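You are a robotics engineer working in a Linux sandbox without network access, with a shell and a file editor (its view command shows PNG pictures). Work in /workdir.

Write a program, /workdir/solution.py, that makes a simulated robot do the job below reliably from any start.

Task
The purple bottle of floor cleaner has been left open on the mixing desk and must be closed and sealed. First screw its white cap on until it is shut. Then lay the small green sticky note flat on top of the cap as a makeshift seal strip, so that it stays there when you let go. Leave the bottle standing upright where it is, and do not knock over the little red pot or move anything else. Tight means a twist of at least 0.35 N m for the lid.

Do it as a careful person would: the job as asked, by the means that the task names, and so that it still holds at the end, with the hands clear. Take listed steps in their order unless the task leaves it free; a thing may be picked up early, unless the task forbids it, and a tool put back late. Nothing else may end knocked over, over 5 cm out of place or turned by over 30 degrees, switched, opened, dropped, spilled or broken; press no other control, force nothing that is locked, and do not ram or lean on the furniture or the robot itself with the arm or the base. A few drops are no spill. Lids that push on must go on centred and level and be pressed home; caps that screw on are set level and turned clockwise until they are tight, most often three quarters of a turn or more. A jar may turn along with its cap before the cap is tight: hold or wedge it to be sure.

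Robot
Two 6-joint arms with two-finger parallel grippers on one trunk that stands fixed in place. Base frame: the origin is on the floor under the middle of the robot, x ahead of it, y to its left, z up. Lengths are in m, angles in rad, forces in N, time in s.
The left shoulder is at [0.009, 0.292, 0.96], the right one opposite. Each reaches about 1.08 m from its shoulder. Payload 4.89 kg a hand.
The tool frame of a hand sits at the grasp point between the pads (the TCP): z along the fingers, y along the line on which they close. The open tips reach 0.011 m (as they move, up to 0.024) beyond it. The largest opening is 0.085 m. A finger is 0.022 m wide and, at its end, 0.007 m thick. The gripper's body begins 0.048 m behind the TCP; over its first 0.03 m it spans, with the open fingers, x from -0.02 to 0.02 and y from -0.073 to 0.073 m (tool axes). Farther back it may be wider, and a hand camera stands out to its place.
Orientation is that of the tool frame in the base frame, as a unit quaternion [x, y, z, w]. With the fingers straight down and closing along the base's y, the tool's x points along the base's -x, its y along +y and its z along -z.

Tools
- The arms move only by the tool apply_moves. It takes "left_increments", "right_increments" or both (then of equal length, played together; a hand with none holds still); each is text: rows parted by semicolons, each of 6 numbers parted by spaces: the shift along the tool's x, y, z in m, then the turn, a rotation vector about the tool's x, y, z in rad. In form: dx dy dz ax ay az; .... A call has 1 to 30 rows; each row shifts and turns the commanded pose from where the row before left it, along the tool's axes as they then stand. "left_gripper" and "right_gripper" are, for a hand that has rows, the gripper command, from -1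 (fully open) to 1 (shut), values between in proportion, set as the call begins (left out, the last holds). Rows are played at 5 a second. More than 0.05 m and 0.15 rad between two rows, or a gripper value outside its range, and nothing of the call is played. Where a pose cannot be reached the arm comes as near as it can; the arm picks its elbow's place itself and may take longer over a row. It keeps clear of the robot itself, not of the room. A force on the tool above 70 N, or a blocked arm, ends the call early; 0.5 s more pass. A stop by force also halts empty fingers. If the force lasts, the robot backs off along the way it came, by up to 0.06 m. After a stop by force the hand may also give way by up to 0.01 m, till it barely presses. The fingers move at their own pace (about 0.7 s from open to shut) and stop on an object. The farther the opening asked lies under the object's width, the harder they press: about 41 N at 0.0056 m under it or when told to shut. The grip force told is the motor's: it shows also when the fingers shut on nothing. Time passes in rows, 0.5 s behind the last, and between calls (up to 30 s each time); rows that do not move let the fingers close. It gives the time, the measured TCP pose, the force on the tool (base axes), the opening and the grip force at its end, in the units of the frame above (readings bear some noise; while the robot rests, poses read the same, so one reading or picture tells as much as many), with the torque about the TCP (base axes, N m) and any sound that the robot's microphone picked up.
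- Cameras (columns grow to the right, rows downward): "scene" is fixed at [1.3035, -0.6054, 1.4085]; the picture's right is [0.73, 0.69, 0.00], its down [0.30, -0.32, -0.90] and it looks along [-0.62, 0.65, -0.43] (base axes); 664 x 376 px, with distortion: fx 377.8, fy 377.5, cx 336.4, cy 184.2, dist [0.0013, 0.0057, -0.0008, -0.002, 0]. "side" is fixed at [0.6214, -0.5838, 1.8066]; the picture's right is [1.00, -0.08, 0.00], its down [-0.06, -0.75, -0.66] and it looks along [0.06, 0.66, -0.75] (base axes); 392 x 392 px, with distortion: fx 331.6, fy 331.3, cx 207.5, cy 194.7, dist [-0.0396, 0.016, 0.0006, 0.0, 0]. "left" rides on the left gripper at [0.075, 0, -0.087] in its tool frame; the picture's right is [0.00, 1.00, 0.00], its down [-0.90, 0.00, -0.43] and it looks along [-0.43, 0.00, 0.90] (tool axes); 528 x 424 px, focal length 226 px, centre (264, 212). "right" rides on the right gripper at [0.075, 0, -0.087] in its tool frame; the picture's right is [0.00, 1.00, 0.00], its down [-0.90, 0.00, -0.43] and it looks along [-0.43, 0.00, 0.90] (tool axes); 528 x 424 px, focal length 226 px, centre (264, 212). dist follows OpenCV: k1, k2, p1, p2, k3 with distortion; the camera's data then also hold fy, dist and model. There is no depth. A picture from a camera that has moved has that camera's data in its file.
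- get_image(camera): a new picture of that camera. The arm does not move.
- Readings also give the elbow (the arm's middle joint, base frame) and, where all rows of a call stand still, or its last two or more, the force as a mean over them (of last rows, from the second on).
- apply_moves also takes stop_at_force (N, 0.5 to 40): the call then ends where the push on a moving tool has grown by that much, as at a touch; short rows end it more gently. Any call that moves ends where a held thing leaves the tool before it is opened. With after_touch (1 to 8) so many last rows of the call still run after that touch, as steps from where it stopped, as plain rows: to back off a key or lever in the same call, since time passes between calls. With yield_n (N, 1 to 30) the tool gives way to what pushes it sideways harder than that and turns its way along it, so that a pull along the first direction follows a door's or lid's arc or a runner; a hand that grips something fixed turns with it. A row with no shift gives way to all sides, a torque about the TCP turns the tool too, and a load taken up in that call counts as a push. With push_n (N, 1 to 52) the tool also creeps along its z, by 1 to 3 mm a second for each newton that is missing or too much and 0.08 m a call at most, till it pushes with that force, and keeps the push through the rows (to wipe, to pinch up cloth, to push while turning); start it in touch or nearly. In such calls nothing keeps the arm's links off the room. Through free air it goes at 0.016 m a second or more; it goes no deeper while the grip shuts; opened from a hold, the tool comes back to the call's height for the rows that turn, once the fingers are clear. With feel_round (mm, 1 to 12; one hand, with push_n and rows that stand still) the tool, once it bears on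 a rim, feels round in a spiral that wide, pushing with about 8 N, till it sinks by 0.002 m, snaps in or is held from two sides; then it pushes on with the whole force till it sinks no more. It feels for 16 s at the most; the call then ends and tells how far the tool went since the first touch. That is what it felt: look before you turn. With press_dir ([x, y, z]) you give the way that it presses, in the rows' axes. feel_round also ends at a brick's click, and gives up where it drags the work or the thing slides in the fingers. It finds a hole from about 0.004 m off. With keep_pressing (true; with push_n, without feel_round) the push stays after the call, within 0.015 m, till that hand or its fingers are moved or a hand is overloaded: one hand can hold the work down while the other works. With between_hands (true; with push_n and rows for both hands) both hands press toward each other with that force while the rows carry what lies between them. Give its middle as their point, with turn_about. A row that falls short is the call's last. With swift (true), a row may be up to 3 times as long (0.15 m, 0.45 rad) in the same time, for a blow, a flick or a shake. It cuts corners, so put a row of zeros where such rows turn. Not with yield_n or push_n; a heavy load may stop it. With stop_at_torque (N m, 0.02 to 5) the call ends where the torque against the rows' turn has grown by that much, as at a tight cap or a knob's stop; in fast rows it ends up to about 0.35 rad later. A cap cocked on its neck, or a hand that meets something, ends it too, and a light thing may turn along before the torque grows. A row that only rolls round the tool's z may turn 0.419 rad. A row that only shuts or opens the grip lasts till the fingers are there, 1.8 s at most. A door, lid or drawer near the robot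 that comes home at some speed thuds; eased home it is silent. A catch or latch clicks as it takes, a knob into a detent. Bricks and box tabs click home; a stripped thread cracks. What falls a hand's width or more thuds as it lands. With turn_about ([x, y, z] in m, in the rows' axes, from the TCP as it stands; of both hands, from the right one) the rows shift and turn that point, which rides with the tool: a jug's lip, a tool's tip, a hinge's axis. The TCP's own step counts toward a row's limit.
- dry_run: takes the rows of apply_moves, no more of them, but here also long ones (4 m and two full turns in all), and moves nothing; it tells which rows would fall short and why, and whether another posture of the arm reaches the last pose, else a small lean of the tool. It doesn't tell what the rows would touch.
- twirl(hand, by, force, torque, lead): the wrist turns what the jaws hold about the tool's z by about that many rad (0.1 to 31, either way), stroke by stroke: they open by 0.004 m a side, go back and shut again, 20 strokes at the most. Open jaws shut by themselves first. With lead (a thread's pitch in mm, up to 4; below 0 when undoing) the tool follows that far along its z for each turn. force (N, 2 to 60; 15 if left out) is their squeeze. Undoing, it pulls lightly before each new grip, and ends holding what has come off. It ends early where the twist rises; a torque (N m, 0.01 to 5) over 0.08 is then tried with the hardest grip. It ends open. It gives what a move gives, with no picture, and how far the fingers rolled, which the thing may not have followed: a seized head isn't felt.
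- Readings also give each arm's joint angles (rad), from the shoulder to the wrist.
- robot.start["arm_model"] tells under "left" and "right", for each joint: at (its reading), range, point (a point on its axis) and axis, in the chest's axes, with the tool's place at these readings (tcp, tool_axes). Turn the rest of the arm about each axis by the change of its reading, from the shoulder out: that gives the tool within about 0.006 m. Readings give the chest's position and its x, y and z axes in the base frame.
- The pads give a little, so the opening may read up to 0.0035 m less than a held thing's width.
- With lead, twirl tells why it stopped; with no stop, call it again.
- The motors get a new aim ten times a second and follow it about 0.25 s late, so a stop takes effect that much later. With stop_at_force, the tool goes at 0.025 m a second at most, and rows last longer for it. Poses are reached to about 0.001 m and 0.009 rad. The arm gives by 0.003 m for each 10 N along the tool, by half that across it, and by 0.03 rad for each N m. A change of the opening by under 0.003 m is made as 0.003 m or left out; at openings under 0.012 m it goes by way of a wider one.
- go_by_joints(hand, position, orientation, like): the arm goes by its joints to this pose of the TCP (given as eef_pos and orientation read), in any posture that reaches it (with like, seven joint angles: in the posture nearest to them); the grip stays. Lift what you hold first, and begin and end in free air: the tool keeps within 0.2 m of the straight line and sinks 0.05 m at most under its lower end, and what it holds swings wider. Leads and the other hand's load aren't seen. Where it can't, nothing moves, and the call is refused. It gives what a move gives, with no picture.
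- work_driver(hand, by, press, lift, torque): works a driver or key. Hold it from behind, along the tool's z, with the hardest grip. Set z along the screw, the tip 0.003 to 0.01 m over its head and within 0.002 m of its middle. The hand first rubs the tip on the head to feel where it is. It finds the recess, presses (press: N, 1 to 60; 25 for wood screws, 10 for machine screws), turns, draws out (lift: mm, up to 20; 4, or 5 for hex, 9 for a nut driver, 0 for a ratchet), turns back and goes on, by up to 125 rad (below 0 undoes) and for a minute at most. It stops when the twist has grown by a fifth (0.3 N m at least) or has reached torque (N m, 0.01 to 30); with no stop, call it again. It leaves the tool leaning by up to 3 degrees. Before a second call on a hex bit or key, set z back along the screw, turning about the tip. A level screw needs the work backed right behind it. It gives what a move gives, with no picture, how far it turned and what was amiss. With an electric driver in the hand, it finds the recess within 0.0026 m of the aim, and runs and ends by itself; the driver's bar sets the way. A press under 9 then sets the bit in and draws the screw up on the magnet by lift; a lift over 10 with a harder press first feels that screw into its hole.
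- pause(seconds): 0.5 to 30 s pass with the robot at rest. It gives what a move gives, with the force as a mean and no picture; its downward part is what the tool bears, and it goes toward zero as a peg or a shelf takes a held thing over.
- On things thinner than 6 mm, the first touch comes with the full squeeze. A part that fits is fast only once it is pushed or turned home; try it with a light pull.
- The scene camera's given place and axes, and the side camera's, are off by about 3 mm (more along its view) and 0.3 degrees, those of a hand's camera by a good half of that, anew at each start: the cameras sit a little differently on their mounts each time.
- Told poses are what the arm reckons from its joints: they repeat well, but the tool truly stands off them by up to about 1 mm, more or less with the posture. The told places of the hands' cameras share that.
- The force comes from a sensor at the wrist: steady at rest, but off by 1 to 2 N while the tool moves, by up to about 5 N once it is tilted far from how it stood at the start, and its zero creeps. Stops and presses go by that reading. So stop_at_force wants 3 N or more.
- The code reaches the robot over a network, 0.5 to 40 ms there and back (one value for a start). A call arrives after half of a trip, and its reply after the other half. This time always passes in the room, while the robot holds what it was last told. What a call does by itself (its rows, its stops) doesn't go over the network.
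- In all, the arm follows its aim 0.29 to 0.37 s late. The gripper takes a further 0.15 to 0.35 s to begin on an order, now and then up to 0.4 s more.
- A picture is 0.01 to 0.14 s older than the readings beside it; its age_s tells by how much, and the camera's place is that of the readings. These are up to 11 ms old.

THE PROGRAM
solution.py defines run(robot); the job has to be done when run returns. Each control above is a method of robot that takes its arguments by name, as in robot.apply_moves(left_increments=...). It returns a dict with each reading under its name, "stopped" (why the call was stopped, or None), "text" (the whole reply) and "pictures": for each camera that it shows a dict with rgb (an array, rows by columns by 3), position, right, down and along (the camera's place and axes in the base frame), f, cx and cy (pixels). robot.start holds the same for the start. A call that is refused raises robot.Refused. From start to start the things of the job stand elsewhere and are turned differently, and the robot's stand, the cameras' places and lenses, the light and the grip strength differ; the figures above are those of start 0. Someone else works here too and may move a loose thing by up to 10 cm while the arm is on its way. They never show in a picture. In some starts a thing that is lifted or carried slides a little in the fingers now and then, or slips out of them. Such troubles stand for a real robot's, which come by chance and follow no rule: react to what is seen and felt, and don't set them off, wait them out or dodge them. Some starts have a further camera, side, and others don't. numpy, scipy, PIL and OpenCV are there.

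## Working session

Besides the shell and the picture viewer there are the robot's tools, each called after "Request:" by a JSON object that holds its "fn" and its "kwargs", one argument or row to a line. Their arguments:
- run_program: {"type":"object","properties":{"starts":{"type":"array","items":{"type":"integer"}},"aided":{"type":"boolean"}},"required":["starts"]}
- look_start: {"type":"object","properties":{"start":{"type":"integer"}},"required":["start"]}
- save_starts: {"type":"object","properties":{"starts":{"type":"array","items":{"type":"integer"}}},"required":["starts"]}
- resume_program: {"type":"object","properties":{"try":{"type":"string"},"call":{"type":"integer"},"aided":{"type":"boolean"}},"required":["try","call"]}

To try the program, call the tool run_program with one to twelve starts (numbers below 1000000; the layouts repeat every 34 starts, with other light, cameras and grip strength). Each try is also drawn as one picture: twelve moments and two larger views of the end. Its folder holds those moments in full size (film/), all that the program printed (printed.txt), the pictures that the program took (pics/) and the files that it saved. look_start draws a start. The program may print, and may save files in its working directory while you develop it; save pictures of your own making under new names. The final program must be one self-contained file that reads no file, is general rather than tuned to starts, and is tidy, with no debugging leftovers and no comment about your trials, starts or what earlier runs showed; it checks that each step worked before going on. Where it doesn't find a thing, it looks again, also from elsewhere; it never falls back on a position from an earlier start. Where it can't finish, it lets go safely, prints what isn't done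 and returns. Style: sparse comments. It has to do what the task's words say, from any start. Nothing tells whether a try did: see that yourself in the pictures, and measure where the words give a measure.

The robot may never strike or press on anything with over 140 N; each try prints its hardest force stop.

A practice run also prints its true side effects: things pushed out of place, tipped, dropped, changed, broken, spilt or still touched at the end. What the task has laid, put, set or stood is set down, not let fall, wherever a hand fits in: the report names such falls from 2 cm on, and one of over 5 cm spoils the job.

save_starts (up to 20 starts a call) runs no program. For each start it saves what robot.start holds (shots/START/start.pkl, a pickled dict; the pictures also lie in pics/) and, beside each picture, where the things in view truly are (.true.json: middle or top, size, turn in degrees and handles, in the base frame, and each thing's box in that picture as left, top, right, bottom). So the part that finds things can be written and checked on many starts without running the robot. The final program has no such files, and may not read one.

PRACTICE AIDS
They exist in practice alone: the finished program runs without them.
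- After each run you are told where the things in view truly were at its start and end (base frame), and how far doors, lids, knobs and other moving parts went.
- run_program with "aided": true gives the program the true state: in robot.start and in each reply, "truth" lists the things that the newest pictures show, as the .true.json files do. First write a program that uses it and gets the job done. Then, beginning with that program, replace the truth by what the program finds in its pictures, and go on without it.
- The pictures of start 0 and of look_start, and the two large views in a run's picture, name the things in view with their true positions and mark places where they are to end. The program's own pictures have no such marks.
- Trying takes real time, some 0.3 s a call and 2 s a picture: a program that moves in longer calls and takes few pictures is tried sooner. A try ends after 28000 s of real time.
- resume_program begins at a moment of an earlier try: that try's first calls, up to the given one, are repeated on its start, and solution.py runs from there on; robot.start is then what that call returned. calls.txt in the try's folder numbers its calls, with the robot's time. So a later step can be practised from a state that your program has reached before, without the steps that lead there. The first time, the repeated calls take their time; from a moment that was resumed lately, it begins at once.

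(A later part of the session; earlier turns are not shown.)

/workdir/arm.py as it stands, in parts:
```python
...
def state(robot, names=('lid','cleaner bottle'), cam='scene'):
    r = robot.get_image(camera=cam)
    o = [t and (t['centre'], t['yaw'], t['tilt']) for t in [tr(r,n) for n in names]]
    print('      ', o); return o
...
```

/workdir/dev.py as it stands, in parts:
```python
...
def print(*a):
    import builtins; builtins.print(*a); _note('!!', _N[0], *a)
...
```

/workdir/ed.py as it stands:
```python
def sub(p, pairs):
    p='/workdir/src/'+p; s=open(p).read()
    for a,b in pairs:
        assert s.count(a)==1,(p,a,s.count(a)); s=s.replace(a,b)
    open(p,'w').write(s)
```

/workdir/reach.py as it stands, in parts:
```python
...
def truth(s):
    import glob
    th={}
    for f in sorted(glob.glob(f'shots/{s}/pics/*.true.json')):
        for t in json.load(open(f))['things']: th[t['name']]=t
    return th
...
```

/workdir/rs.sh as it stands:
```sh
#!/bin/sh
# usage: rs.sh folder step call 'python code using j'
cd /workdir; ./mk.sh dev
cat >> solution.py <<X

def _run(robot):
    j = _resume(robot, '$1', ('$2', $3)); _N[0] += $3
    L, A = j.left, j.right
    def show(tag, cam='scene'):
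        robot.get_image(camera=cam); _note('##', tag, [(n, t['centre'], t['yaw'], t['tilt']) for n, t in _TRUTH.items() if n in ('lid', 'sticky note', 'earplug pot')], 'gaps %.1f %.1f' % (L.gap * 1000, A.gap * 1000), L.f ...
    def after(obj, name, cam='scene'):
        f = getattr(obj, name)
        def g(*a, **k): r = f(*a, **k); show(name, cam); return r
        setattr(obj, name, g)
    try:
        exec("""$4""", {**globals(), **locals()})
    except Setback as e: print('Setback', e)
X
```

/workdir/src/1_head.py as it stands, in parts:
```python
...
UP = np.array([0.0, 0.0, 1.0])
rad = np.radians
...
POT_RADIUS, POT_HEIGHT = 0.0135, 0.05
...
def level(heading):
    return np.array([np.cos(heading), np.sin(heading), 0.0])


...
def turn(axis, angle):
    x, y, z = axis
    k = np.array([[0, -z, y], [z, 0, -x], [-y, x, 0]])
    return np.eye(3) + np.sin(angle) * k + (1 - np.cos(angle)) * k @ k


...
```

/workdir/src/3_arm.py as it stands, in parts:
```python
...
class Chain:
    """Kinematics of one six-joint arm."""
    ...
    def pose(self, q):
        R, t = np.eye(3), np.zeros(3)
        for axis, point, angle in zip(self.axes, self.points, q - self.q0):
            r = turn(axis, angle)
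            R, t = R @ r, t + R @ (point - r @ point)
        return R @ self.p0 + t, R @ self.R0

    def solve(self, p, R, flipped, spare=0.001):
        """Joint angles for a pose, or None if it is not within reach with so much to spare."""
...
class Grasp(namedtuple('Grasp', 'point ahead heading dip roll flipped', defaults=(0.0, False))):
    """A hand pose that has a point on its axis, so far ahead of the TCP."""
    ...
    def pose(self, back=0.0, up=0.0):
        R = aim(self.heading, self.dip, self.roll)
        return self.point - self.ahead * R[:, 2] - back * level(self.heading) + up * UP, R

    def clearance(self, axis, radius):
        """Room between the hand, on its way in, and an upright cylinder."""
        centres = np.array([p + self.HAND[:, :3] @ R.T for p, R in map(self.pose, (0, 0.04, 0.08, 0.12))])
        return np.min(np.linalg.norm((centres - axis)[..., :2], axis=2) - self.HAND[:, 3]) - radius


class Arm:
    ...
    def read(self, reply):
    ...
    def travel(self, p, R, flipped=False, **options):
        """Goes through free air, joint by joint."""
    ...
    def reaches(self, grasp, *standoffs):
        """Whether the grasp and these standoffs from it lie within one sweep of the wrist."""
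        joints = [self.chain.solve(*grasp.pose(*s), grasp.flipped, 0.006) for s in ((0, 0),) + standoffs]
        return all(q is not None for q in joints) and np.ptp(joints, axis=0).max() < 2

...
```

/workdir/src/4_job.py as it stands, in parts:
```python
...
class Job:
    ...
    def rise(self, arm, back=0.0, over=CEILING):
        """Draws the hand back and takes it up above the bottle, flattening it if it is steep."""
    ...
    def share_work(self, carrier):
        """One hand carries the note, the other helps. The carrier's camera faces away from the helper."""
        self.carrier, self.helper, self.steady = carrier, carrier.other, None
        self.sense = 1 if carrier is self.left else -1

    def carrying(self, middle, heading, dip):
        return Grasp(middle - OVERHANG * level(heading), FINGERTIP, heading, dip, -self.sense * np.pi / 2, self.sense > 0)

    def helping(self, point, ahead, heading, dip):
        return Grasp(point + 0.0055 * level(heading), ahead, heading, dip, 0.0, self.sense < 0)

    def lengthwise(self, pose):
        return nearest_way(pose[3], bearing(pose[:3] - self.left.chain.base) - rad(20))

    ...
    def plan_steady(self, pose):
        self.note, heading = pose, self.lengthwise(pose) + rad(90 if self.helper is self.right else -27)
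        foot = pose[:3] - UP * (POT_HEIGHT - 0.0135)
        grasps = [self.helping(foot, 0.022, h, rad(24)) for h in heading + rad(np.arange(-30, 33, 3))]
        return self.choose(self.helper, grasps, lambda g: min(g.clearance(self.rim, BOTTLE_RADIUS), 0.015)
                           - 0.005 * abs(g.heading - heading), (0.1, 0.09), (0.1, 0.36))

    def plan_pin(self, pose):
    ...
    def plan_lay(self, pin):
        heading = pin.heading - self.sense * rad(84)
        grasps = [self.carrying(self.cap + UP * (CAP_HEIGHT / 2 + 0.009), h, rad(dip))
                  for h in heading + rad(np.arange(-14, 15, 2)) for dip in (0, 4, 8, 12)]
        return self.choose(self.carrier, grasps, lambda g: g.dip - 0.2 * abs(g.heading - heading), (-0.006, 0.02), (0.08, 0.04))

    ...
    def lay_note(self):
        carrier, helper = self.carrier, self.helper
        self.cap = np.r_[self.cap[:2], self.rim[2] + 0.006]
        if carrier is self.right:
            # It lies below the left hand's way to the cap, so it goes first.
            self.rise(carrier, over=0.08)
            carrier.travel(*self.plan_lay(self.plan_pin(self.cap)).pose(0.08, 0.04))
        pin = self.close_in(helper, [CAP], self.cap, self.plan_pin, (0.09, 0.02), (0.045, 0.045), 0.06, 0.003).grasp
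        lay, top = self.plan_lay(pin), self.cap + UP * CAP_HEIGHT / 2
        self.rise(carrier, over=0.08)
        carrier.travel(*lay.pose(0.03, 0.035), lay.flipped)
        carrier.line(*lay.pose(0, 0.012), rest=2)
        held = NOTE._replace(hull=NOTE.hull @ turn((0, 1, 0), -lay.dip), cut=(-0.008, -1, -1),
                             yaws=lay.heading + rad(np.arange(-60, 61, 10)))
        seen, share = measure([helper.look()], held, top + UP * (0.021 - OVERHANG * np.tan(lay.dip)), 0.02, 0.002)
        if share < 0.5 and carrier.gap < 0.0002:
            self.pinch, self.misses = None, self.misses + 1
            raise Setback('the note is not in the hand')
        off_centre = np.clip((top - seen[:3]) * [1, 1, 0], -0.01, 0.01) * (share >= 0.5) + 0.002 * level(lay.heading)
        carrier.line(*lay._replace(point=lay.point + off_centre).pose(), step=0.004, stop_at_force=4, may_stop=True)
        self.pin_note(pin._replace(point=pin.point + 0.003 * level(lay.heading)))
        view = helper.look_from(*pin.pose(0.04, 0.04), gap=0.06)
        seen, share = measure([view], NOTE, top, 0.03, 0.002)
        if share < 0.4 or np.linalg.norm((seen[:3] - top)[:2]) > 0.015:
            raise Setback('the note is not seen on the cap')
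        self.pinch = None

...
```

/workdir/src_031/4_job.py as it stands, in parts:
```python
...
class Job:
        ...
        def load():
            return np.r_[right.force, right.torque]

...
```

View /workdir/runs/049_start74/film.png

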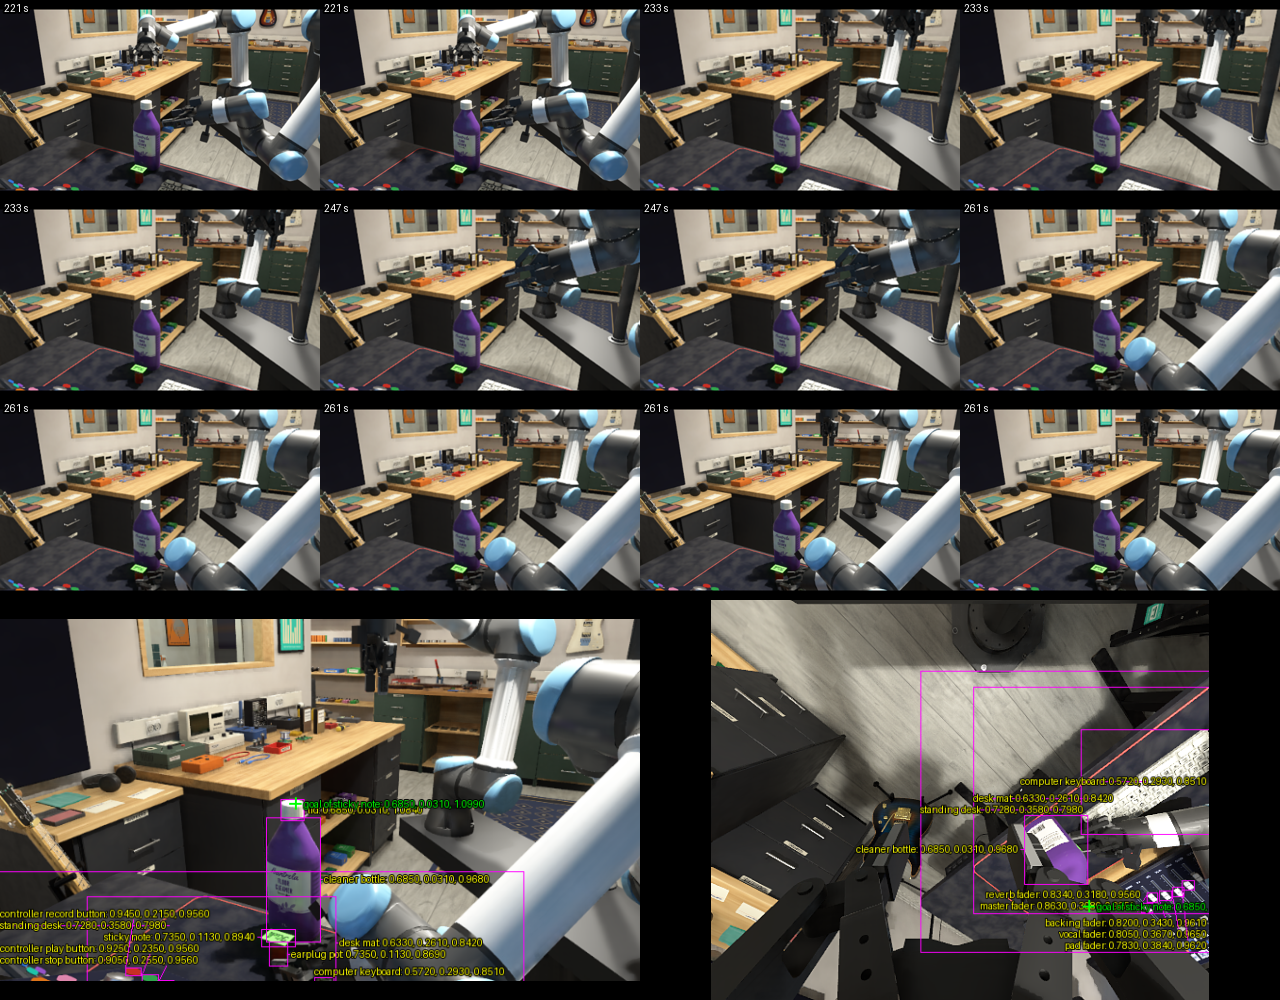

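View /workdir/runs/049_start74/film/11_261s.png

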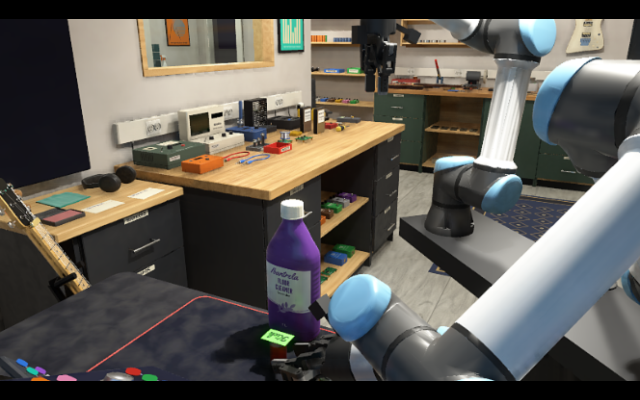

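```bash
cd /workdir && cat mock.py && ls shots | head -50 && python - <<'E'
import json,glob
for f in sorted(glob.glob('/workdir/runs/049_start74/pics/*.json')):
    d=json.load(open(f)); print(f, {k:d[k] for k in d if k in('position','along')})
f=glob.glob('/workdir/shots/6/pics/*scene*true*')
print(f)
for x in f:
    for t in json.load(open(x)): print({k:v for k,v in t.items() if k!='box'})
E
```

```text
"""kinematic mock: python mock.py layouts reps [move]"""
import pickle,sys,re,traceback,builtins
from reach import truth
from multiprocessing import Pool
SRC=''.join(open(f'src/{f}').read() for f in ['1_head.py','2_vision.py','3_arm.py','4_job.py'])
import os; ARMS=float(os.environ.get('ARMS',0.2))
def one(arg):
    s,seed,move=arg
    import numpy as np
    AP=[]; out=[]; G={'_TRUTH':{'lid':{'centre':np.zeros(3),'tilt':0}},'_note':lambda *a,**k:(AP.append((round(a[1]),round(a[2]),round(a[3]*1000))) if 'apart' in a[0] else None),'_true':lambda t:None,'print':lambda *a:out.append(' '.join(map(str,a)))}
    exec(SRC,G); H={}
    exec(SRC.replace('spare=0.001','spare=0.0002').replace('< 0.12 + 15','< 0.03 + 15'),H)
    globals().update({k:G[k] for k in 'UP rad level bearing Rotation CAP LYING_CAP NECK NOTE Grasp'.split()})
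    rng=np.random.default_rng(seed*100+s); st=pickle.load(open(f'shots/{s}/start.pkl','rb')); T=truth(s)
    W={'bottle':np.array(T['cleaner bottle']['centre'])+UP*.109,'cap':np.array(T['lid']['centre']),'note':np.array(T['sticky note']['centre'])}
    yaw=rad(T['sticky note']['yaw']); S={'held':None,'turned':0,'note':None,'lying':False,'upside':False}
    if move:
        for k in move.split(','):
            if k=='upside': S['upside']=True; continue
            for _ in range(100):
                p=W[k]+level(rng.uniform(0,7))*rng.uniform(0.03,0.1)
                if all(np.linalg.norm((p-W[o])[:2])>0.085 for o in W if o!=k) and np.hypot(p[0],p[1])<1.06: W[k]=p; break
    pot=W['note'].copy()
    class Rob:
        class Refused(Exception): pass
        start=st
        def __init__(r):
            r.ch={a:H['Chain'](st,a) for a in('left','right')}; r.r=dict(st); r.n=0; r.minc={}
        def pose(r,a): return np.array(r.r[a+'_eef_pos']),Rotation.from_quat(r.r[a+'_orientation']).as_matrix()
        def set(r,a,p,R,q):
            r.r[a+'_eef_pos']=p; r.r[a+'_orientation']=Rotation.from_matrix(R).as_quat(); r.r[a+'_joint angles']=np.insert(q,2,0)
            if a=='right' and S['held'] is not None and not S.get('on'): W['cap']=p+R@S['held']
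            if a=='right' and S.get('tip') and (p+.024*R[:,2])[2]<0.874 and R[2,2]<-0.52: S['lying']=False; S['tip']=0; S['ang']=np.degrees(np.arccos(abs(R[:,2]@level(S['lyaw']))))
            if a==S.get('ca') and S['note'] is not None: W['note']=p+R@S['note']
            def skel(a):
                c=r.ch[a]; R,t=np.eye(3),np.zeros(3); P=[]
                for i,(axis,point,angle) in enumerate(zip(c.axes,c.points,np.delete(r.r[a+'_joint angles'],2)-c.q0)):
                    if i==2: P.append(R@(c.points[1]+c.upper)+t)
                    if i==3: P.append(R@(c.points[2]+c.fore)+t)
                    if i: P.append(R@point+t)
                    m=G['turn'](axis,angle); R,t=R@m,t+R@(point-m@point)
                P=np.array(P[:-1]+[R@(c.p0-c.tool*c.R0[:,2])+t]); u=np.linspace(0,1,12)[:,None]
                return np.vstack([P[i]+u*(P[i+1]-P[i]) for i in range(len(P)-1)])
            D=np.linalg.norm(skel('left')[:,None]-skel('right')[None],axis=2); ij=np.unravel_index(D.argmin(),D.shape)
            if os.environ.get('TL'):
                nm='/'.join([f.name for f in traceback.extract_stack() if f.filename=='<string>' and f.name not in('run','retry','attempt','play','move_note')]); TL=S.setdefault('TL',{}); TL[nm]=min(TL.get(nm,(9,)),(round(D.min(),3),int(ij[0]//12),int(ij[1]//12),[round(np.degrees(bearing(r.pose(x)[1][:,2]))) for x in('left','right')]))
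            if D.min()-ARMS<r.minc.get('arms',(1,))[0]: r.minc['arms']=(D.min()-ARMS,[int(ij[0]//12),int(ij[1]//12)]+[f.name for f in traceback.extract_stack() if f.filename=='<string>'][-4:-1])
            c=p+Grasp.HAND[:,:3]@R.T; b=W['bottle']
            for name,d in (('bottle',np.maximum(np.linalg.norm((c-b)[:,:2],axis=1)-np.interp(b[2]-c[:,2],[0.02,0.06],[0.017,0.045]),c[:,2]-b[2]-0.02)-Grasp.HAND[:,3]),
                           ('desk',c[6:,2]-Grasp.HAND[6:,3]-0.826),('pot',np.maximum(np.linalg.norm((c-pot)[:,:2],axis=1)-0.014,c[:,2]-0.894)-Grasp.HAND[:,3])):
                if name!='desk' and np.linalg.norm((p-(b if name=='bottle' else pot))[:2])<0.06: d=d[6:]
                key=a[0]+name
                if d.min()<r.minc.get(key,(1,))[0]: r.minc[key]=(d.min(),[f.name for f in traceback.extract_stack() if f.filename=='<string>'][-4:-1])
        def go_by_joints(r,hand,position,orientation,like):
            R=Rotation.from_quat(orientation).as_matrix(); r.set(hand,np.array(position),R,np.delete(like,2)); return dict(r.r)
        def apply_moves(r,**k):
            S.update(pin=[round(np.degrees(x)) for x in(bearing(r.pose('right')[1][:,2]),np.arcsin(-r.pose('right')[1][2,2]),bearing(r.pose('left')[1][:,2]),np.arcsin(-r.pose('left')[1][2,2]))]) if k.get('push_n')==7 else 0; r.n+=1; a='left' if 'left_increments' in k else 'right'; p,R=r.pose(a); q=np.delete(r.r[a+'_joint angles'],2); ch=r.ch[a]; extra={}
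            if a+'_gripper' in k:
                gap=0.0425*(1-k[a+'_gripper']); tip=p+0.01*R[:,2]; w=0
                if a=='left' and np.linalg.norm(p-W['bottle']+UP*.036)<0.03: w=0.064
                if a=='right' and abs(R[2,1])<0.5 and np.linalg.norm(tip-W['cap']-UP*.005)<0.015:
                    w=0.039
                    if gap<w: S['held']=R.T@(W['cap']-p); S['R']=R
                if a=='right' and gap>0.04 and S['held'] is not None:
                    S['held']=None
                    if np.linalg.norm(W['cap']-W['bottle'])<0.02: S['on']=True; W['cap']=W['bottle']+UP*(0.009-0.0005*S['turned'])
                    else:
                        W['cap'][2]=0.853
                        if S['upside'] and np.abs(R[2,0]-S['R'][2,0])>0.5: S['upside']=False; S['lying']=True; S['lyaw']=bearing(R[:,2])
                if a=='right' and gap<0.01 and S['lying']: S['tip']=1
                if abs(R[2,1])<0.5 and np.linalg.norm(tip-pot+UP*.036)<0.025: w=0.0275
                if abs(R[2,1])>0.5 and gap<0.003 and np.linalg.norm(tip-W['note'])<0.04: S['ca']=a; w=0.0004; S['note']=R.T@(W['note']-p)
                if a==S.get('ca') and gap>0.005 and S['note'] is not None:
                    S['note']=None
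                    if np.linalg.norm(W['note']-W['cap'])<0.04: W['note'][2]=W['cap'][2]+0.012
                r.r[a+'_finger_gap']=max(gap,w); r.r[a+'_gripper_force']=30*(gap<w)
            for row in k[a+'_increments'].split(';'):
                v=np.array(row.split(),float)
                if np.linalg.norm(v[:3])>0.0501 or np.linalg.norm(v[3:])>0.1501: raise r.Refused('row too long')
                R0=R; p=p+R@v[:3]; R=R@Rotation.from_rotvec(v[3:]).as_matrix()
                q1=ch.solve(p,R,q[4]*ch.q0[4]<0)
                if q1 is None or np.abs(q1-q).max()>1.0:
                    extra[a+' hand out of reach']=1; out.append(f'OOR {a} q{q.round(2)} {None if q1 is None else q1.round(2)} '+str([f.name for f in traceback.extract_stack() if f.filename=='<string>'][-5:-1])); break
                q=q1; r.set(a,p,R,q)
                if a=='right' and S['held'] is not None and S.get('on'): S['turned']-=G['wrap'](bearing(R[:,2])-bearing(R0[:,2]))
                if 'stop_at_force' in k and a=='right' and S['held'] is not None and not S.get('on') and np.linalg.norm((W['cap']-W['bottle'])[:2])<0.02 and W['cap'][2]<W['bottle'][2]+0.011: break
            r.r['right_ft_torque']=np.array([0,0,0.7*(S['turned']>rad(260) and S['held'] is not None)])
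            return {**r.r,**extra,'stopped':None}
        def get_image(r,camera):
            if camera not in('left','right'): return {'pictures':{camera:st['pictures'][camera]}}
            p,R=r.pose(camera)
            return {'pictures':{camera:dict(rgb=np.zeros((424,528,3),np.uint8),position=p+R@[.075,0,-.087],right=R[:,1],down=R@[-.9,0,-.43],along=R@[-.43,0,.9],f=226+(camera=='right'),cx=264,cy=212)}}
    bias=dict(zip((False,True),rng.uniform(-.005,.005,2)))
    def meas(views,thing,guess,span,sd):
        p=W[thing.name]; px=views[-1].project(p[None])[0]
        ok=np.linalg.norm((p-guess[:3])[:2],np.inf)<span+0.003 and 5<px[0]<523 and 5<px[1]<419
        if thing.name=='cap' and (thing is LYING_CAP)!=S['lying']: ok=False
        return (np.r_[p+bias[views[-1].f[0]==227]*(0.6+0.4*rng.random())*(level(bearing(views[-1].axes[2]))-0.4*UP)+rng.normal(0,1,3)*.0007,S.get('lyaw',0) if thing.name=='cap' else yaw+rng.normal(0,.02)],0.9) if ok else (np.r_[guess[:3],0],0.1)
    G['measure']=meas; G['spot']=lambda views,shapes,places:W[shapes[0].name]+rng.normal(0,1,3)*[.006,.006,.004]
    G['search']=lambda *a:(W['bottle'],None); G['View'].hollow=lambda v,c,n:S['upside'] or S['lying'] and rng.random()<.5
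    G['View'].shows=lambda *a:True
    r=Rob(); SB=G['Setback']
    def init(e,m): Exception.__init__(e,m+' @'+'/'.join([f.name for f in traceback.extract_stack() if f.filename=='<string>'][-4:]))
    SB.__init__=init
    G['run'](r)
    for k,v in S.get('TL',{}).items():
        if v[0]<0.24: builtins.print(s,seed,k,*v)
    if AP and (min(AP)[0]<66 or abs(AP[0][1])>31 or AP[0][2]<5): out.append('apart %s'%AP)
    if os.environ.get('PIN'): out.append('pin %s'%S.get('pin'))
    if S.get('ca')=='right': out.append('swapped')
    if S.get('ang',90)<60: out.append('tip angle %.0f'%S['ang'])
    bad=[o for o in dict.fromkeys(out) if 'is tight and' not in o]
    col={k:(round(v[0]*1000),v[1]) for k,v in r.minc.items() if v[0]<-0.004}
    return s,seed,r.n,any('is tight and' in o for o in out),bad,col,{k:(v[:2]*1000).round().tolist() for k,v in (('b',W['bottle']),('n',pot))}
if __name__=='__main__':
    L=range(34) if sys.argv[1]=='all' else map(int,sys.argv[1].split(',')); mv=sys.argv[3] if len(sys.argv)>3 else ''
    res=Pool().map(one,[(s,k,mv) for s in L for k in range(int(sys.argv[2]))],1)
    seen=set()
    for s,seed,n,ok,bad,col,pos in res:
        key=(s,ok,tuple(bad[:1]),tuple(col))
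        if (bad or col) and key not in seen and len(seen)<40: seen.add(key); print(s,seed,'OK' if ok else 'FAIL',[b[:190] for b in bad[:2]],col or '',pos if mv else '')
    print(sum(r[3] for r in res),'of',len(res),'clean',sum(not(r[4] or r[5]) for r in res),'calls',max(r[2] for r in res))
0
1
10
11
12
13
14
15
16
17
18
19
2
20
21
22
23
24
25
26
27
28
29
3
30
31
32
33
4
5
6
7
8
9
/workdir/runs/049_start74/pics/189_left.json {'position': [0.6266, 0.3228, 1.066], 'along': [0.2954, -0.8978, -0.3266]}
/workdir/runs/049_start74/pics/191_left.json {'position': [0.6645, 0.2899, 1.0071], 'along': [0.2942, -0.9001, -0.3214]}
/workdir/runs/049_start74/pics/198_left.json {'position': [0.6417, 0.2538, 1.0614], 'along': [0.3581, -0.5409, -0.7611]}
/workdir/runs/049_start74/pics/200_left.json {'position': [0.6737, 0.2121, 0.9832], 'along': [0.3552, -0.5422, -0.7616]}
['/workdir/shots/6/pics/000_scene.true.json']Traceback (most recent call last):
  File "<stdin>", line 7, in <module>
AttributeError: 'str' object has no attribute 'items'
```

```bash
cd /workdir && cat reach.py | head -20; cat > x7.py <<'E'
import pickle,json,numpy as np
exec(''.join(open(f'src/{f}').read() for f in ['1_head.py','2_vision.py','3_arm.py']))
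from reach import truth
np.set_printoptions(precision=3,suppress=True,linewidth=200)
st=pickle.load(open('runs/040_start74/state.pkl','rb'))['start']; T=truth(6)
for k,v in T.items(): print(k,v['centre'],v.get('size'),v['yaw'])
c=Chain(st,'left'); print(c.points,c.axes,c.tool,c.drop,c.offset,c.limits)
def skel(c,q):
    R,t=np.eye(3),np.zeros(3); P=[]
    for i,(axis,point,angle) in enumerate(zip(c.axes,c.points,q-c.q0)):
        if i==2: P.append(R@(c.points[1]+c.upper)+t)
        if i==3: P.append(R@(c.points[2]+c.fore)+t)
        if i: P.append(R@point+t)
        m=turn(axis,angle); R,t=R@m,t+R@(point-m@point)
    return np.array(P[:-1]+[R@(c.p0-c.tool*c.R0[:,2])+t])
foot=np.array([.735,.113,.894-.05+.0135])
for h in (-57,-64,-72,-80):
  for dip in (24,30,35):
    for fl in (True,False):
        g=Grasp(foot+.0055*level(rad(h)),.022,rad(h),rad(dip),0,fl); q=c.solve(*g.pose(),fl,.006)
        print(h,dip,fl,None if q is None else skel(c,q)[-4:].ravel())
E
python x7.py
```

```text
import pickle,json,numpy as np
from kin import *
def truth(s):
    import glob
    th={}
    for f in sorted(glob.glob(f'shots/{s}/pics/*.true.json')):
        for t in json.load(open(f))['things']: th[t['name']]=t
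    return th
if __name__=='__main__':
  d=pickle.load(open('shots/0/start.pkl','rb'))
  for side in ['left','right']:
    K=Kin(d,side); print(K.tool,K.wrist,K.offset,np.linalg.norm(K.upper),np.linalg.norm(K.fore))
    print(K.solve(K.p0,K.R0,False),K.solve(K.p0,K.R0,True),K.q0)
    R=aim(0.3,0.5,1.0);p=np.array([0.8,0.1,1.0])
    for fl in (0,1):
        q=K.solve(p,R,fl); 
        if q is not None: a,b,_=K.chain(q); print(q,a-p,np.abs(b-R).max())
  print(aim(0,0.5))
  for s in range(34):
    d=pickle.load(open(f'shots/{s}/start.pkl','rb'));T=truth(s)
cleaner bottle [0.689, 0.031, 0.968] [0.1, 0.062, 0.248] 127.0
sticky note [0.735, 0.113, 0.894] [0.046, 0.03, 0.0] -45.0
lid [0.962, -0.141, 0.853] [0.04, 0.04, 0.024] -45.0
[[ 0.06   0.42   0.96 ]
 [ 0.01   0.291  0.96 ]
 [-0.031  0.448  1.374]
 [ 0.304  0.318  1.53 ]
 [ 0.259  0.2    1.53 ]
 [ 0.352  0.164  1.43 ]] [[ 0.     0.    -1.   ]
 [ 0.36   0.933  0.   ]
 [ 0.36   0.933  0.   ]
 [-0.36  -0.933  0.   ]
 [ 0.933 -0.36   0.001]
 [-0.001 -0.     1.   ]] 0.2420582146159255 0.1000143988313005 -0.13397729489559929 [[-2.967  2.967]
 [-1.658  1.955]
 [ 0.035  2.862]
 [-1.152  4.765]
 [-2.967  2.967]
 [-3.054  3.054]]
-57 24 True [0.667 0.441 1.04  0.667 0.441 1.04  0.673 0.314 1.04  0.607 0.311 0.965]
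-57 24 False [0.535 0.435 0.89  0.535 0.435 0.89  0.541 0.308 0.89  0.607 0.311 0.965]
-57 30 True [0.684 0.429 1.057 0.684 0.429 1.057 0.688 0.302 1.057 0.613 0.3   0.99 ]
-57 30 False [0.536 0.425 0.922 0.536 0.425 0.922 0.539 0.298 0.922 0.613 0.3   0.99 ]
-57 35 True [0.699 0.417 1.07  0.699 0.417 1.07  0.699 0.29  1.07  0.62  0.29  1.009]
-57 35 False [0.54  0.416 0.948 0.54  0.416 0.948 0.541 0.289 0.948 0.62  0.29  1.009]
-64 24 True [0.699 0.457 1.029 0.699 0.457 1.029 0.708 0.33  1.029 0.632 0.325 0.965]
-64 24 False [0.547 0.446 0.9   0.547 0.446 0.9   0.555 0.32  0.9   0.632 0.325 0.965]
-64 30 True [0.714 0.444 1.046 0.714 0.444 1.046 0.72  0.318 1.046 0.637 0.314 0.99 ]
-64 30 False [0.549 0.436 0.933 0.549 0.436 0.933 0.555 0.31  0.933 0.637 0.314 0.99 ]
-64 35 True [0.725 0.432 1.06  0.725 0.432 1.06  0.729 0.305 1.06  0.643 0.302 1.009]
-64 35 False [0.553 0.427 0.958 0.553 0.427 0.958 0.556 0.3   0.958 0.643 0.302 1.009]
-72 24 True [0.74  0.471 1.01  0.74  0.471 1.01  0.751 0.345 1.01  0.662 0.337 0.965]
-72 24 False [0.563 0.456 0.92  0.563 0.456 0.92  0.573 0.33  0.92  0.662 0.337 0.965]
-72 30 True [0.75  0.458 1.029 0.75  0.458 1.029 0.758 0.331 1.029 0.666 0.325 0.989]
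-72 30 False [0.566 0.446 0.95  0.566 0.446 0.95  0.574 0.319 0.95  0.666 0.325 0.99 ]
-72 35 True [0.758 0.445 1.044 0.758 0.445 1.044 0.763 0.318 1.044 0.67  0.313 1.009]
-72 35 False [0.571 0.436 0.973 0.571 0.436 0.973 0.576 0.309 0.973 0.67  0.313 1.009]
-80 24 True [0.78  0.481 0.983 0.78  0.481 0.983 0.792 0.354 0.983 0.694 0.345 0.965]
-80 24 False [0.584 0.462 0.947 0.584 0.462 0.947 0.596 0.336 0.947 0.694 0.345 0.965]
-80 30 True [0.785 0.467 1.007 0.785 0.467 1.007 0.795 0.34  1.007 0.696 0.333 0.989]
-80 30 False [0.589 0.452 0.972 0.589 0.452 0.972 0.598 0.325 0.972 0.696 0.333 0.99 ]
-80 35 True [0.79  0.453 1.026 0.79  0.453 1.026 0.797 0.326 1.026 0.698 0.321 1.009]
-80 35 False [0.593 0.442 0.992 0.593 0.442 0.992 0.6   0.315 0.992 0.698 0.321 1.009]
```

```bash
cd /workdir && python - <<'E'
import cv2,numpy as np,json,glob
ims=[cv2.imread(f'runs/049_start74/pics/{n}_left.png') for n in (191,198,200)]
cv2.imwrite('v/k.png',np.hstack(ims))
for f in glob.glob('runs/049_start74/pics/*true*')+glob.glob('runs/040_start74/pics/*true*')[:0]: print(f)
from reach import truth
for s in range(34):
    T=truth(s)
    for k in T:
        if 'keyb' in k: print(s,T[k]['centre'],T[k]['size'],T[k]['yaw'],T['sticky note']['centre'])
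print(list(truth(0)))
E
ls runs/049_start74
```

```text
1 [0.537, 0.329, 0.851] [0.326, 0.108, 0.014] -45.0 [0.7, 0.148, 0.894]
7 [0.643, 0.293, 0.851] [0.326, 0.108, 0.014] -45.0 [0.806, 0.113, 0.894]
8 [0.572, 0.294, 0.851] [0.326, 0.108, 0.014] -45.0 [0.735, 0.113, 0.894]
11 [0.537, 0.329, 0.851] [0.326, 0.108, 0.014] -45.0 [0.7, 0.149, 0.894]
12 [0.572, 0.293, 0.851] [0.326, 0.108, 0.014] -45.0 [0.735, 0.113, 0.894]
13 [0.572, 0.294, 0.851] [0.326, 0.108, 0.014] -45.0 [0.735, 0.113, 0.894]
17 [0.607, 0.258, 0.851] [0.326, 0.108, 0.014] -45.0 [0.771, 0.078, 0.894]
20 [0.537, 0.329, 0.851] [0.326, 0.108, 0.014] -45.0 [0.7, 0.148, 0.894]
21 [0.607, 0.329, 0.851] [0.326, 0.108, 0.014] -45.0 [0.771, 0.149, 0.894]
26 [0.607, 0.258, 0.851] [0.326, 0.108, 0.014] -45.0 [0.771, 0.078, 0.894]
27 [0.562, -0.147, 0.851] [0.326, 0.108, 0.014] -90.0 [0.55, -0.39, 0.894]
30 [0.607, 0.258, 0.851] [0.326, 0.108, 0.014] -45.0 [0.771, 0.078, 0.894]
31 [0.537, 0.329, 0.851] [0.326, 0.108, 0.014] -45.0 [0.7, 0.148, 0.894]
['cleaner bottle', 'sticky note', 'lid']
calls.txt
dev.txt
film
film.png
log.pkl
pics
printed.txt
solution.py
state.pkl
```

View /workdir/v/k.png

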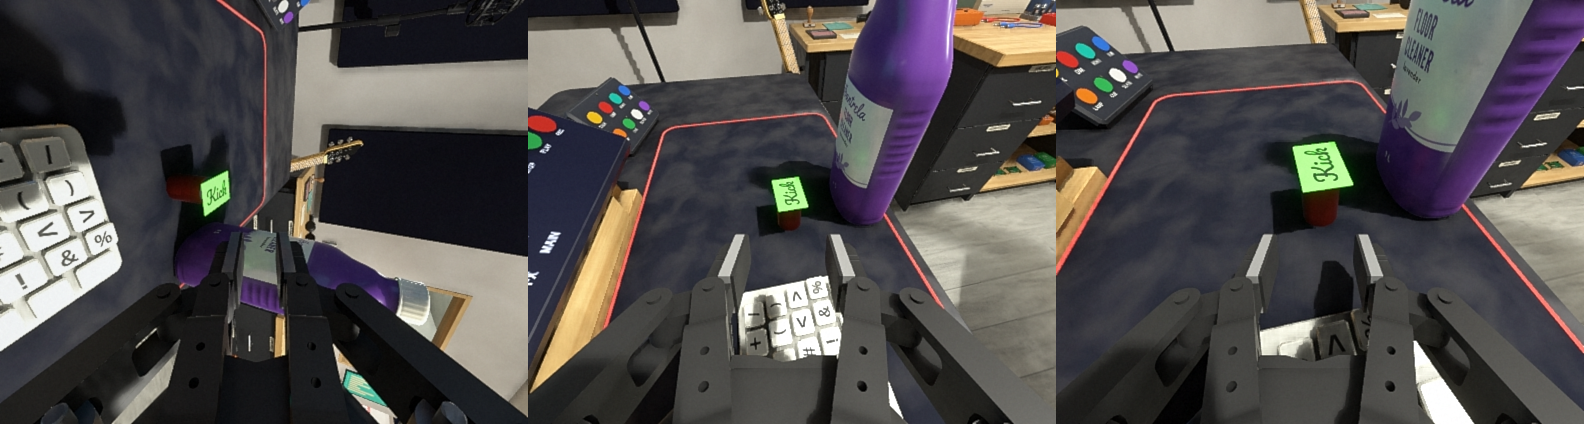

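```bash
cd /workdir && python - <<'E'
from ed import sub
sub('4_job.py',[("""        self.note, heading = pose, self.lengthwise(pose) + rad(90 if self.helper is self.right else -27)
        foot = pose[:3] - UP * (POT_HEIGHT - 0.0135)
        grasps = [self.helping(foot, 0.022, h, rad(24)) for h in heading + rad(np.arange(-30, 33, 3))]
""","""        askew, dip = rad([90, 24] if self.helper is self.right else [-27, 32])
        self.note, heading = pose, self.lengthwise(pose) + askew
        foot = pose[:3] - UP * (POT_HEIGHT - 0.0135)
        grasps = [self.helping(foot, 0.022, h, dip) for h in heading + rad(np.arange(-30, 33, 3))]
""")])
E
ARMS=0.18 PIN=1 python mock.py 6 4; ./rs.sh 040_start74 take_note 147 'j.move_note(); j.attempt(j.leave_note)'
```

```text
6 0 OK ['pin [44, 12, -40, 30]', 'swapped'] {'rbottle': (-4, ['move_note', 'pinch_note', 'line'])} 
6 2 OK ['pin [45, 12, -39, 30]', 'swapped'] {'rbottle': (-5, ['move_note', 'pinch_note', 'line'])} 
6 3 OK ['pin [43, 12, -41, 30]', 'swapped'] {'rbottle': (-5, ['move_note', 'pinch_note', 'line'])} 
4 of 4 clean 0 calls 172
```

Request:
{"fn": "resume_program", "kwargs": {
  "try": "040_start74",
  "call": 147,
  "aided": true
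}}

```text
start 74: the program ran to its end; ended at 273 s after 27 calls; force stops 0; side effects: earplugs is still touched; picture: runs/050_start74/film.png
truly, at the start (base frame, m): cleaner bottle middle [0.689, 0.031, 0.968], turned 127.0 degrees; sticky note middle [0.735, 0.113, 0.894], turned -45.0 degrees; lid middle [0.962, -0.141, 0.853], turned -45.0 degrees
truly, at the end (base frame, m): cleaner bottle middle [0.685, 0.031, 0.968], turned 131.0 degrees; sticky note middle [0.737, 0.114, 0.895], turned -44.0 degrees; lid middle [0.685, 0.031, 1.084], turned 52.0 degrees; earplug pot middle [0.737, 0.114, 0.87], turned -44.0 degrees; desk mat middle [0.633, 0.261, 0.842], turned -45.0 degrees; computer keyboard middle [0.572, 0.293, 0.851], turned -45.0 degrees; controller rewind button middle [0.886, 0.275, 0.956], slid to -0.0 (shut 0.0, open 0.003); reverb fader middle [0.834, 0.318, 0.956], slid to 0.025 (shut 0.0, open 0.085); controller stop button middle [0.905, 0.255, 0.956], slid to -0.0 (shut 0.0, open 0.003); controller play button middle [0.925, 0.235, 0.956], slid to -0.0 (shut 0.0, open 0.003); standing desk middle [0.728, 0.358, 0.798], slid to -0.0 (shut 0.0, open 0.3); master fader middle [0.863, 0.308, 0.965], slid to 0.042 (shut 0.0, open 0.085); controller record button middle [0.945, 0.215, 0.956], slid to -0.0 (shut 0.0, open 0.003); backing fader middle [0.82, 0.343, 0.961], slid to 0.0352 (shut 0.0, open 0.085); vocal fader middle [0.805, 0.367, 0.965], slid to 0.042 (shut 0.0, open 0.085); pad fader middle [0.783, 0.384, 0.962], slid to 0.0378 (shut 0.0, open 0.085)
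truly, parts that move: reverb fader slides from 0 (shut) to 85 (open) mm: 25 at the start, 25 to 25 on the way, 25 at the end; backing fader slides from 0 (shut) to 85 (open) mm: 35.2 at the start, 35.2 to 35.2 on the way, 35.2 at the end; vocal fader slides from 0 (shut) to 85 (open) mm: 42 at the start, 42 to 42 on the way, 42 at the end; master fader slides from 0 (shut) to 85 (open) mm: 42 at the start, 42 to 42 on the way, 42 at the end; pad fader slides from 0 (shut) to 85 (open) mm: 37.8 at the start, 37.8 to 37.8 on the way, 37.8 at the end; keys fader slides from 0 (shut) to 85 (open) mm: 31.8 at the start, 31.8 to 31.8 on the way, 31.8 at the end; controller rewind button slides from 0 (shut) to 3 (open) mm: -0 at the start, -0 to -0 on the way, -0 at the end; controller stop button slides from 0 (shut) to 3 (open) mm: -0 at the start, -0 to -0 on the way, -0 at the end
Setback cannot get a clear look at the note
```

```bash
cd /workdir && cat runs/050_start74/dev.txt && python - <<'E'
import cv2,numpy as np,glob
fs=sorted(glob.glob('runs/050_start74/pics/*_right.png')); print(fs)
ims=[cv2.imread(f) for f in fs]+[cv2.resize(cv2.imread(sorted(glob.glob('runs/050_start74/film/*'))[-1]),(678,424))]
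cv2.imwrite('v/k.png',np.hstack(ims))
E
```

```text
> find_note c148 t223 Lgap 85.3 Rgap 60.1 FL [-2.3 -0.6 -2.1] FR [ 0.  -0.1 -1.8]
   0 c156 note1 q1.00 err [-5.3 -1.6  1.9] tilt 0 yaw 0
   1 c158 note2 q0.99 err [-5.4 -1.5  2. ] tilt 0 yaw 0
> steady_pot c159 t246 Lgap 19.2 Rgap 60.1 FL [-2.  -0.4 -1.9] FR [ 0.2  0.5 -0.1]
   2 c164 note1 q1.00 err [-2.8  2.7  2.8] tilt 0 yaw 0
   3 c166 note2 q1.00 err [-1.1  2.7  0.1] tilt 0 yaw 0
> pinch_note c168 t262 Lgap 27.9 Rgap 60.1 FL [-1.9  0.3 -1.2] FR [ 0.   0.  -0.1]
   4 c174 note2 q0.00 err [ 0.7  1.5 -0.9] tilt 1 yaw 44
!! 174 Setback cannot get a clear look at the note
['runs/050_start74/pics/207_right.png', 'runs/050_start74/pics/209_right.png']
```

View /workdir/v/k.png

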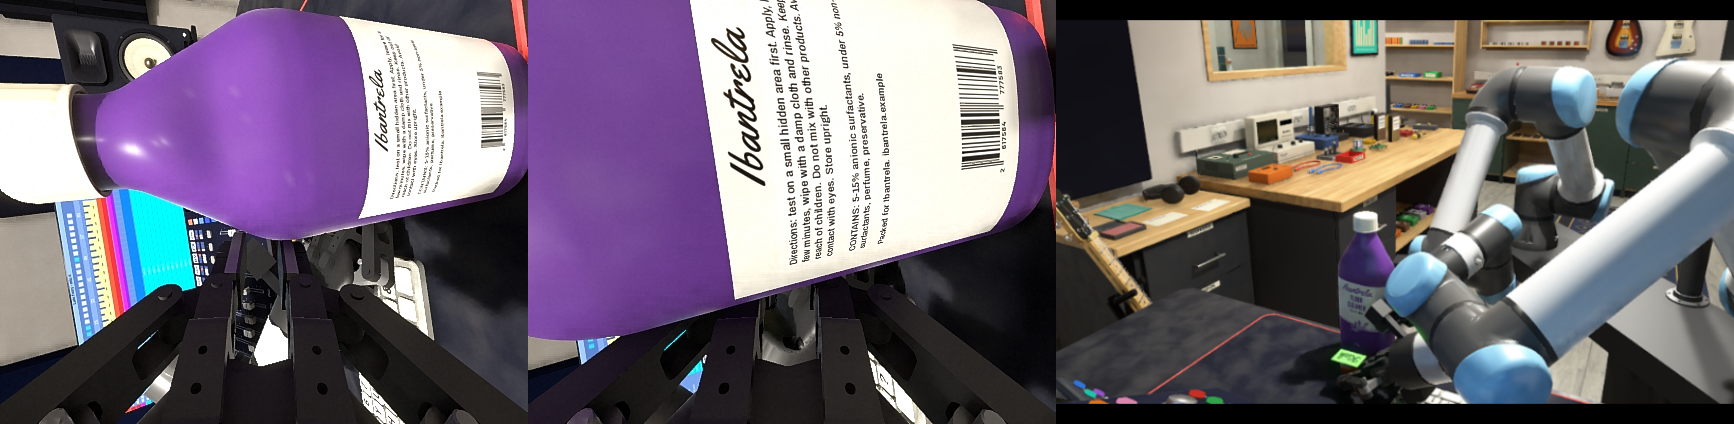

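```bash
cd /workdir && cat > x7.py <<'E'
import pickle,json,numpy as np
exec(''.join(open(f'src/{f}').read() for f in ['1_head.py','2_vision.py','3_arm.py','4_job.py']))
np.set_printoptions(precision=3,suppress=True,linewidth=200)
st=pickle.load(open('runs/040_start74/state.pkl','rb'))['start']
class R: start=st
j=Job(R); j.rim=np.array([.685,.031,1.077]); note=np.array([.735,.113,.894]); foot=note-UP*.0365
for h in range(-90,-50,6):
    out=[]
    for fl in (True,False):
        g=Grasp(foot+.0055*level(rad(h)),.022,rad(h),rad(32),0,fl)
        out.append(j.left.reaches(g,(0.1,0.09),(0.1,0.36)))
    print(h,out,round(g.clearance(j.rim,.05),4))
for h in range(-20,20,6):
    out=[]
    for roll in (-1,1):
      for fl in (False,True):
        g=Grasp(note-.0155*level(rad(h)),.024,rad(h),rad(21),roll*np.pi/2,fl)
        out.append(j.right.reaches(g,(0.06,0.11),(0.06,0.33)))
    print(h,out,round(g.clearance(j.rim,.05),4), g.pose()[1][:,0])
E
python x7.py
```

```text
-90 [False, np.True_] 0.0285
-84 [False, np.True_] 0.026
-78 [False, np.True_] 0.0235
-72 [np.False_, np.True_] 0.0211
-66 [False, np.True_] 0.0189
-60 [False, np.True_] 0.0168
-54 [False, np.True_] 0.0149
-20 [np.True_, False, np.True_, False] 0.0322 [-0.342 -0.94   0.   ]
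-14 [np.True_, False, np.True_, False] 0.0281 [-0.242 -0.97   0.   ]
-8 [np.True_, False, np.True_, False] 0.0229 [-0.139 -0.99   0.   ]
-2 [np.True_, False, np.True_, False] 0.0164 [-0.035 -0.999  0.   ]
4 [np.True_, np.True_, np.True_, np.True_] 0.007 [ 0.07  -0.998  0.   ]
10 [np.True_, np.True_, np.True_, np.True_] -0.0019 [ 0.174 -0.985  0.   ]
16 [np.True_, np.True_, np.True_, np.True_] -0.0099 [ 0.276 -0.961  0.   ]
```

```bash
cd /workdir && python - <<'E'
from ed import sub
sub('4_job.py',[("""        \"\"\"One hand carries the note, the other helps. The carrier's camera faces away from the helper.\"\"\"
""","""        \"\"\"One hand carries the note, the other helps.\"\"\"
"""),("FINGERTIP, heading, dip, -self.sense * np.pi / 2, self.sense > 0)","FINGERTIP, heading, dip, -np.pi / 2, self.sense > 0)"),
("ahead, heading, dip, 0.0, self.sense < 0)","ahead, heading, dip)")])
E
ARMS=0.18 PIN=1 TL=1 python mock.py 6 2
```

```text
6 0 pinch_note/travel 0.193 0 5 [-72, -2]
6 0 pinch_note/travel/line 0.187 0 5 [-72, -2]
6 0 pinch_note/look_from/line 0.184 0 5 [-72, -2]
6 0 pinch_note/line 0.221 4 5 [-72, -2]
6 0 pinch_note/jaws/wait 0.221 4 5 [-72, -2]
6 0 peel_note/shift/line 0.221 4 5 [-72, -2]
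6 0 peel_note/jaws/wait 0.239 4 5 [-72, -2]
6 1 pinch_note/travel 0.197 0 5 [-72, -2]
6 1 pinch_note/travel/line 0.193 0 5 [-72, -2]
6 1 pinch_note/look_from/line 0.189 0 5 [-72, -2]
6 1 pinch_note/line 0.22 4 5 [-72, -2]
6 1 pinch_note/jaws/wait 0.22 4 5 [-72, -2]
6 1 peel_note/shift/line 0.221 4 5 [-72, -2]
6 1 peel_note/jaws/wait 0.239 4 5 [-72, -2]
6 0 OK ['pin [44, 12, -40, 30]', 'swapped']  
2 of 2 clean 0 calls 171
```

```bash
cd /workdir && cp src/4_job.py /tmp/4.bak && python - <<'E'
from ed import sub
sub('4_job.py',[("""        if carrier is self.right:
            # It lies below the left hand's way to the cap, so it goes first.
            self.rise(carrier, over=0.08)
            carrier.travel(*self.plan_lay(self.plan_pin(self.cap)).pose(0.08, 0.04))
""","")])
E
ARMS=0.18 PIN=1 TL=1 python mock.py 6 1; cp /tmp/4.bak src/4_job.py;  ./rs.sh 040_start74 take_note 147 'j.move_note(); j.attempt(j.leave_note)'
```

```text
6 0 pinch_note/travel 0.193 0 5 [-72, -2]
6 0 pinch_note/travel/line 0.187 0 5 [-72, -2]
6 0 pinch_note/look_from/line 0.184 0 5 [-72, -2]
6 0 pinch_note/line 0.221 4 5 [-72, -2]
6 0 pinch_note/jaws/wait 0.221 4 5 [-72, -2]
6 0 peel_note/shift/line 0.221 4 5 [-72, -2]
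6 0 peel_note/jaws/wait 0.239 4 5 [-72, -2]
6 0 lay_note/close_in/look_from/line 0.192 4 5 [-40, -2]
6 0 lay_note/rise/line 0.088 5 5 [-40, -2]
6 0 lay_note/travel 0.125 5 5 [-40, 4]
6 0 OK ['pin [44, 12, -40, 30]', 'swapped'] {'arms': (-92, [5, 5, 'lay_note', 'rise', 'line'])} 
1 of 1 clean 0 calls 169
```

Request:
{"fn": "resume_program", "kwargs": {
  "try": "040_start74",
  "call": 147,
  "aided": true
}}

```text
start 74: the program ran to its end; ended at 298 s after 48 calls; force stops 0; side effects: none; picture: runs/051_start74/film.png
truly, at the start (base frame, m): cleaner bottle middle [0.689, 0.031, 0.968], turned 127.0 degrees; sticky note middle [0.735, 0.113, 0.894], turned -45.0 degrees; lid middle [0.962, -0.141, 0.853], turned -45.0 degrees
truly, at the end (base frame, m): cleaner bottle middle [0.685, 0.031, 0.968], turned 131.0 degrees; sticky note middle [0.738, 0.114, 0.894], turned -45.0 degrees; lid middle [0.685, 0.031, 1.084], turned 52.0 degrees; earplug pot middle [0.738, 0.114, 0.869], turned -45.0 degrees; desk mat middle [0.633, 0.261, 0.842], turned -45.0 degrees; reverb fader middle [0.836, 0.319, 0.956], slid to 0.025 (shut 0.0, open 0.085); controller rewind button middle [0.888, 0.275, 0.956], slid to -0.0 (shut 0.0, open 0.003); master fader middle [0.866, 0.309, 0.965], slid to 0.042 (shut 0.0, open 0.085); controller stop button middle [0.907, 0.256, 0.956], slid to -0.0 (shut 0.0, open 0.003); backing fader middle [0.823, 0.344, 0.961], slid to 0.0352 (shut 0.0, open 0.085); computer keyboard middle [0.572, 0.293, 0.851], turned -45.0 degrees; controller play button middle [0.927, 0.236, 0.956], slid to -0.0 (shut 0.0, open 0.003); controller record button middle [0.947, 0.216, 0.956], slid to -0.0 (shut 0.0, open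 0.003); vocal fader middle [0.808, 0.368, 0.965], slid to 0.042 (shut 0.0, open 0.085); pad fader middle [0.786, 0.385, 0.962], slid to 0.0377 (shut 0.0, open 0.085); keys fader middle [0.763, 0.401, 0.959], slid to 0.0318 (shut 0.0, open 0.085)
truly, parts that move: reverb fader slides from 0 (shut) to 85 (open) mm: 25 at the start, 25 to 25 on the way, 25 at the end; backing fader slides from 0 (shut) to 85 (open) mm: 35.2 at the start, 35.2 to 35.2 on the way, 35.2 at the end; vocal fader slides from 0 (shut) to 85 (open) mm: 42 at the start, 42 to 42 on the way, 42 at the end; master fader slides from 0 (shut) to 85 (open) mm: 42 at the start, 42 to 42 on the way, 42 at the end; pad fader slides from 0 (shut) to 85 (open) mm: 37.8 at the start, 37.7 to 37.8 on the way, 37.7 at the end; keys fader slides from 0 (shut) to 85 (open) mm: 31.8 at the start, 31.8 to 31.8 on the way, 31.8 at the end; controller rewind button slides from 0 (shut) to 3 (open) mm: -0 at the start, -0 to -0 on the way, -0 at the end; controller stop button slides from 0 (shut) to 3 (open) mm: -0 at the start, -0 to -0 on the way, -0 at the end
Setback the note is not in the hand
```

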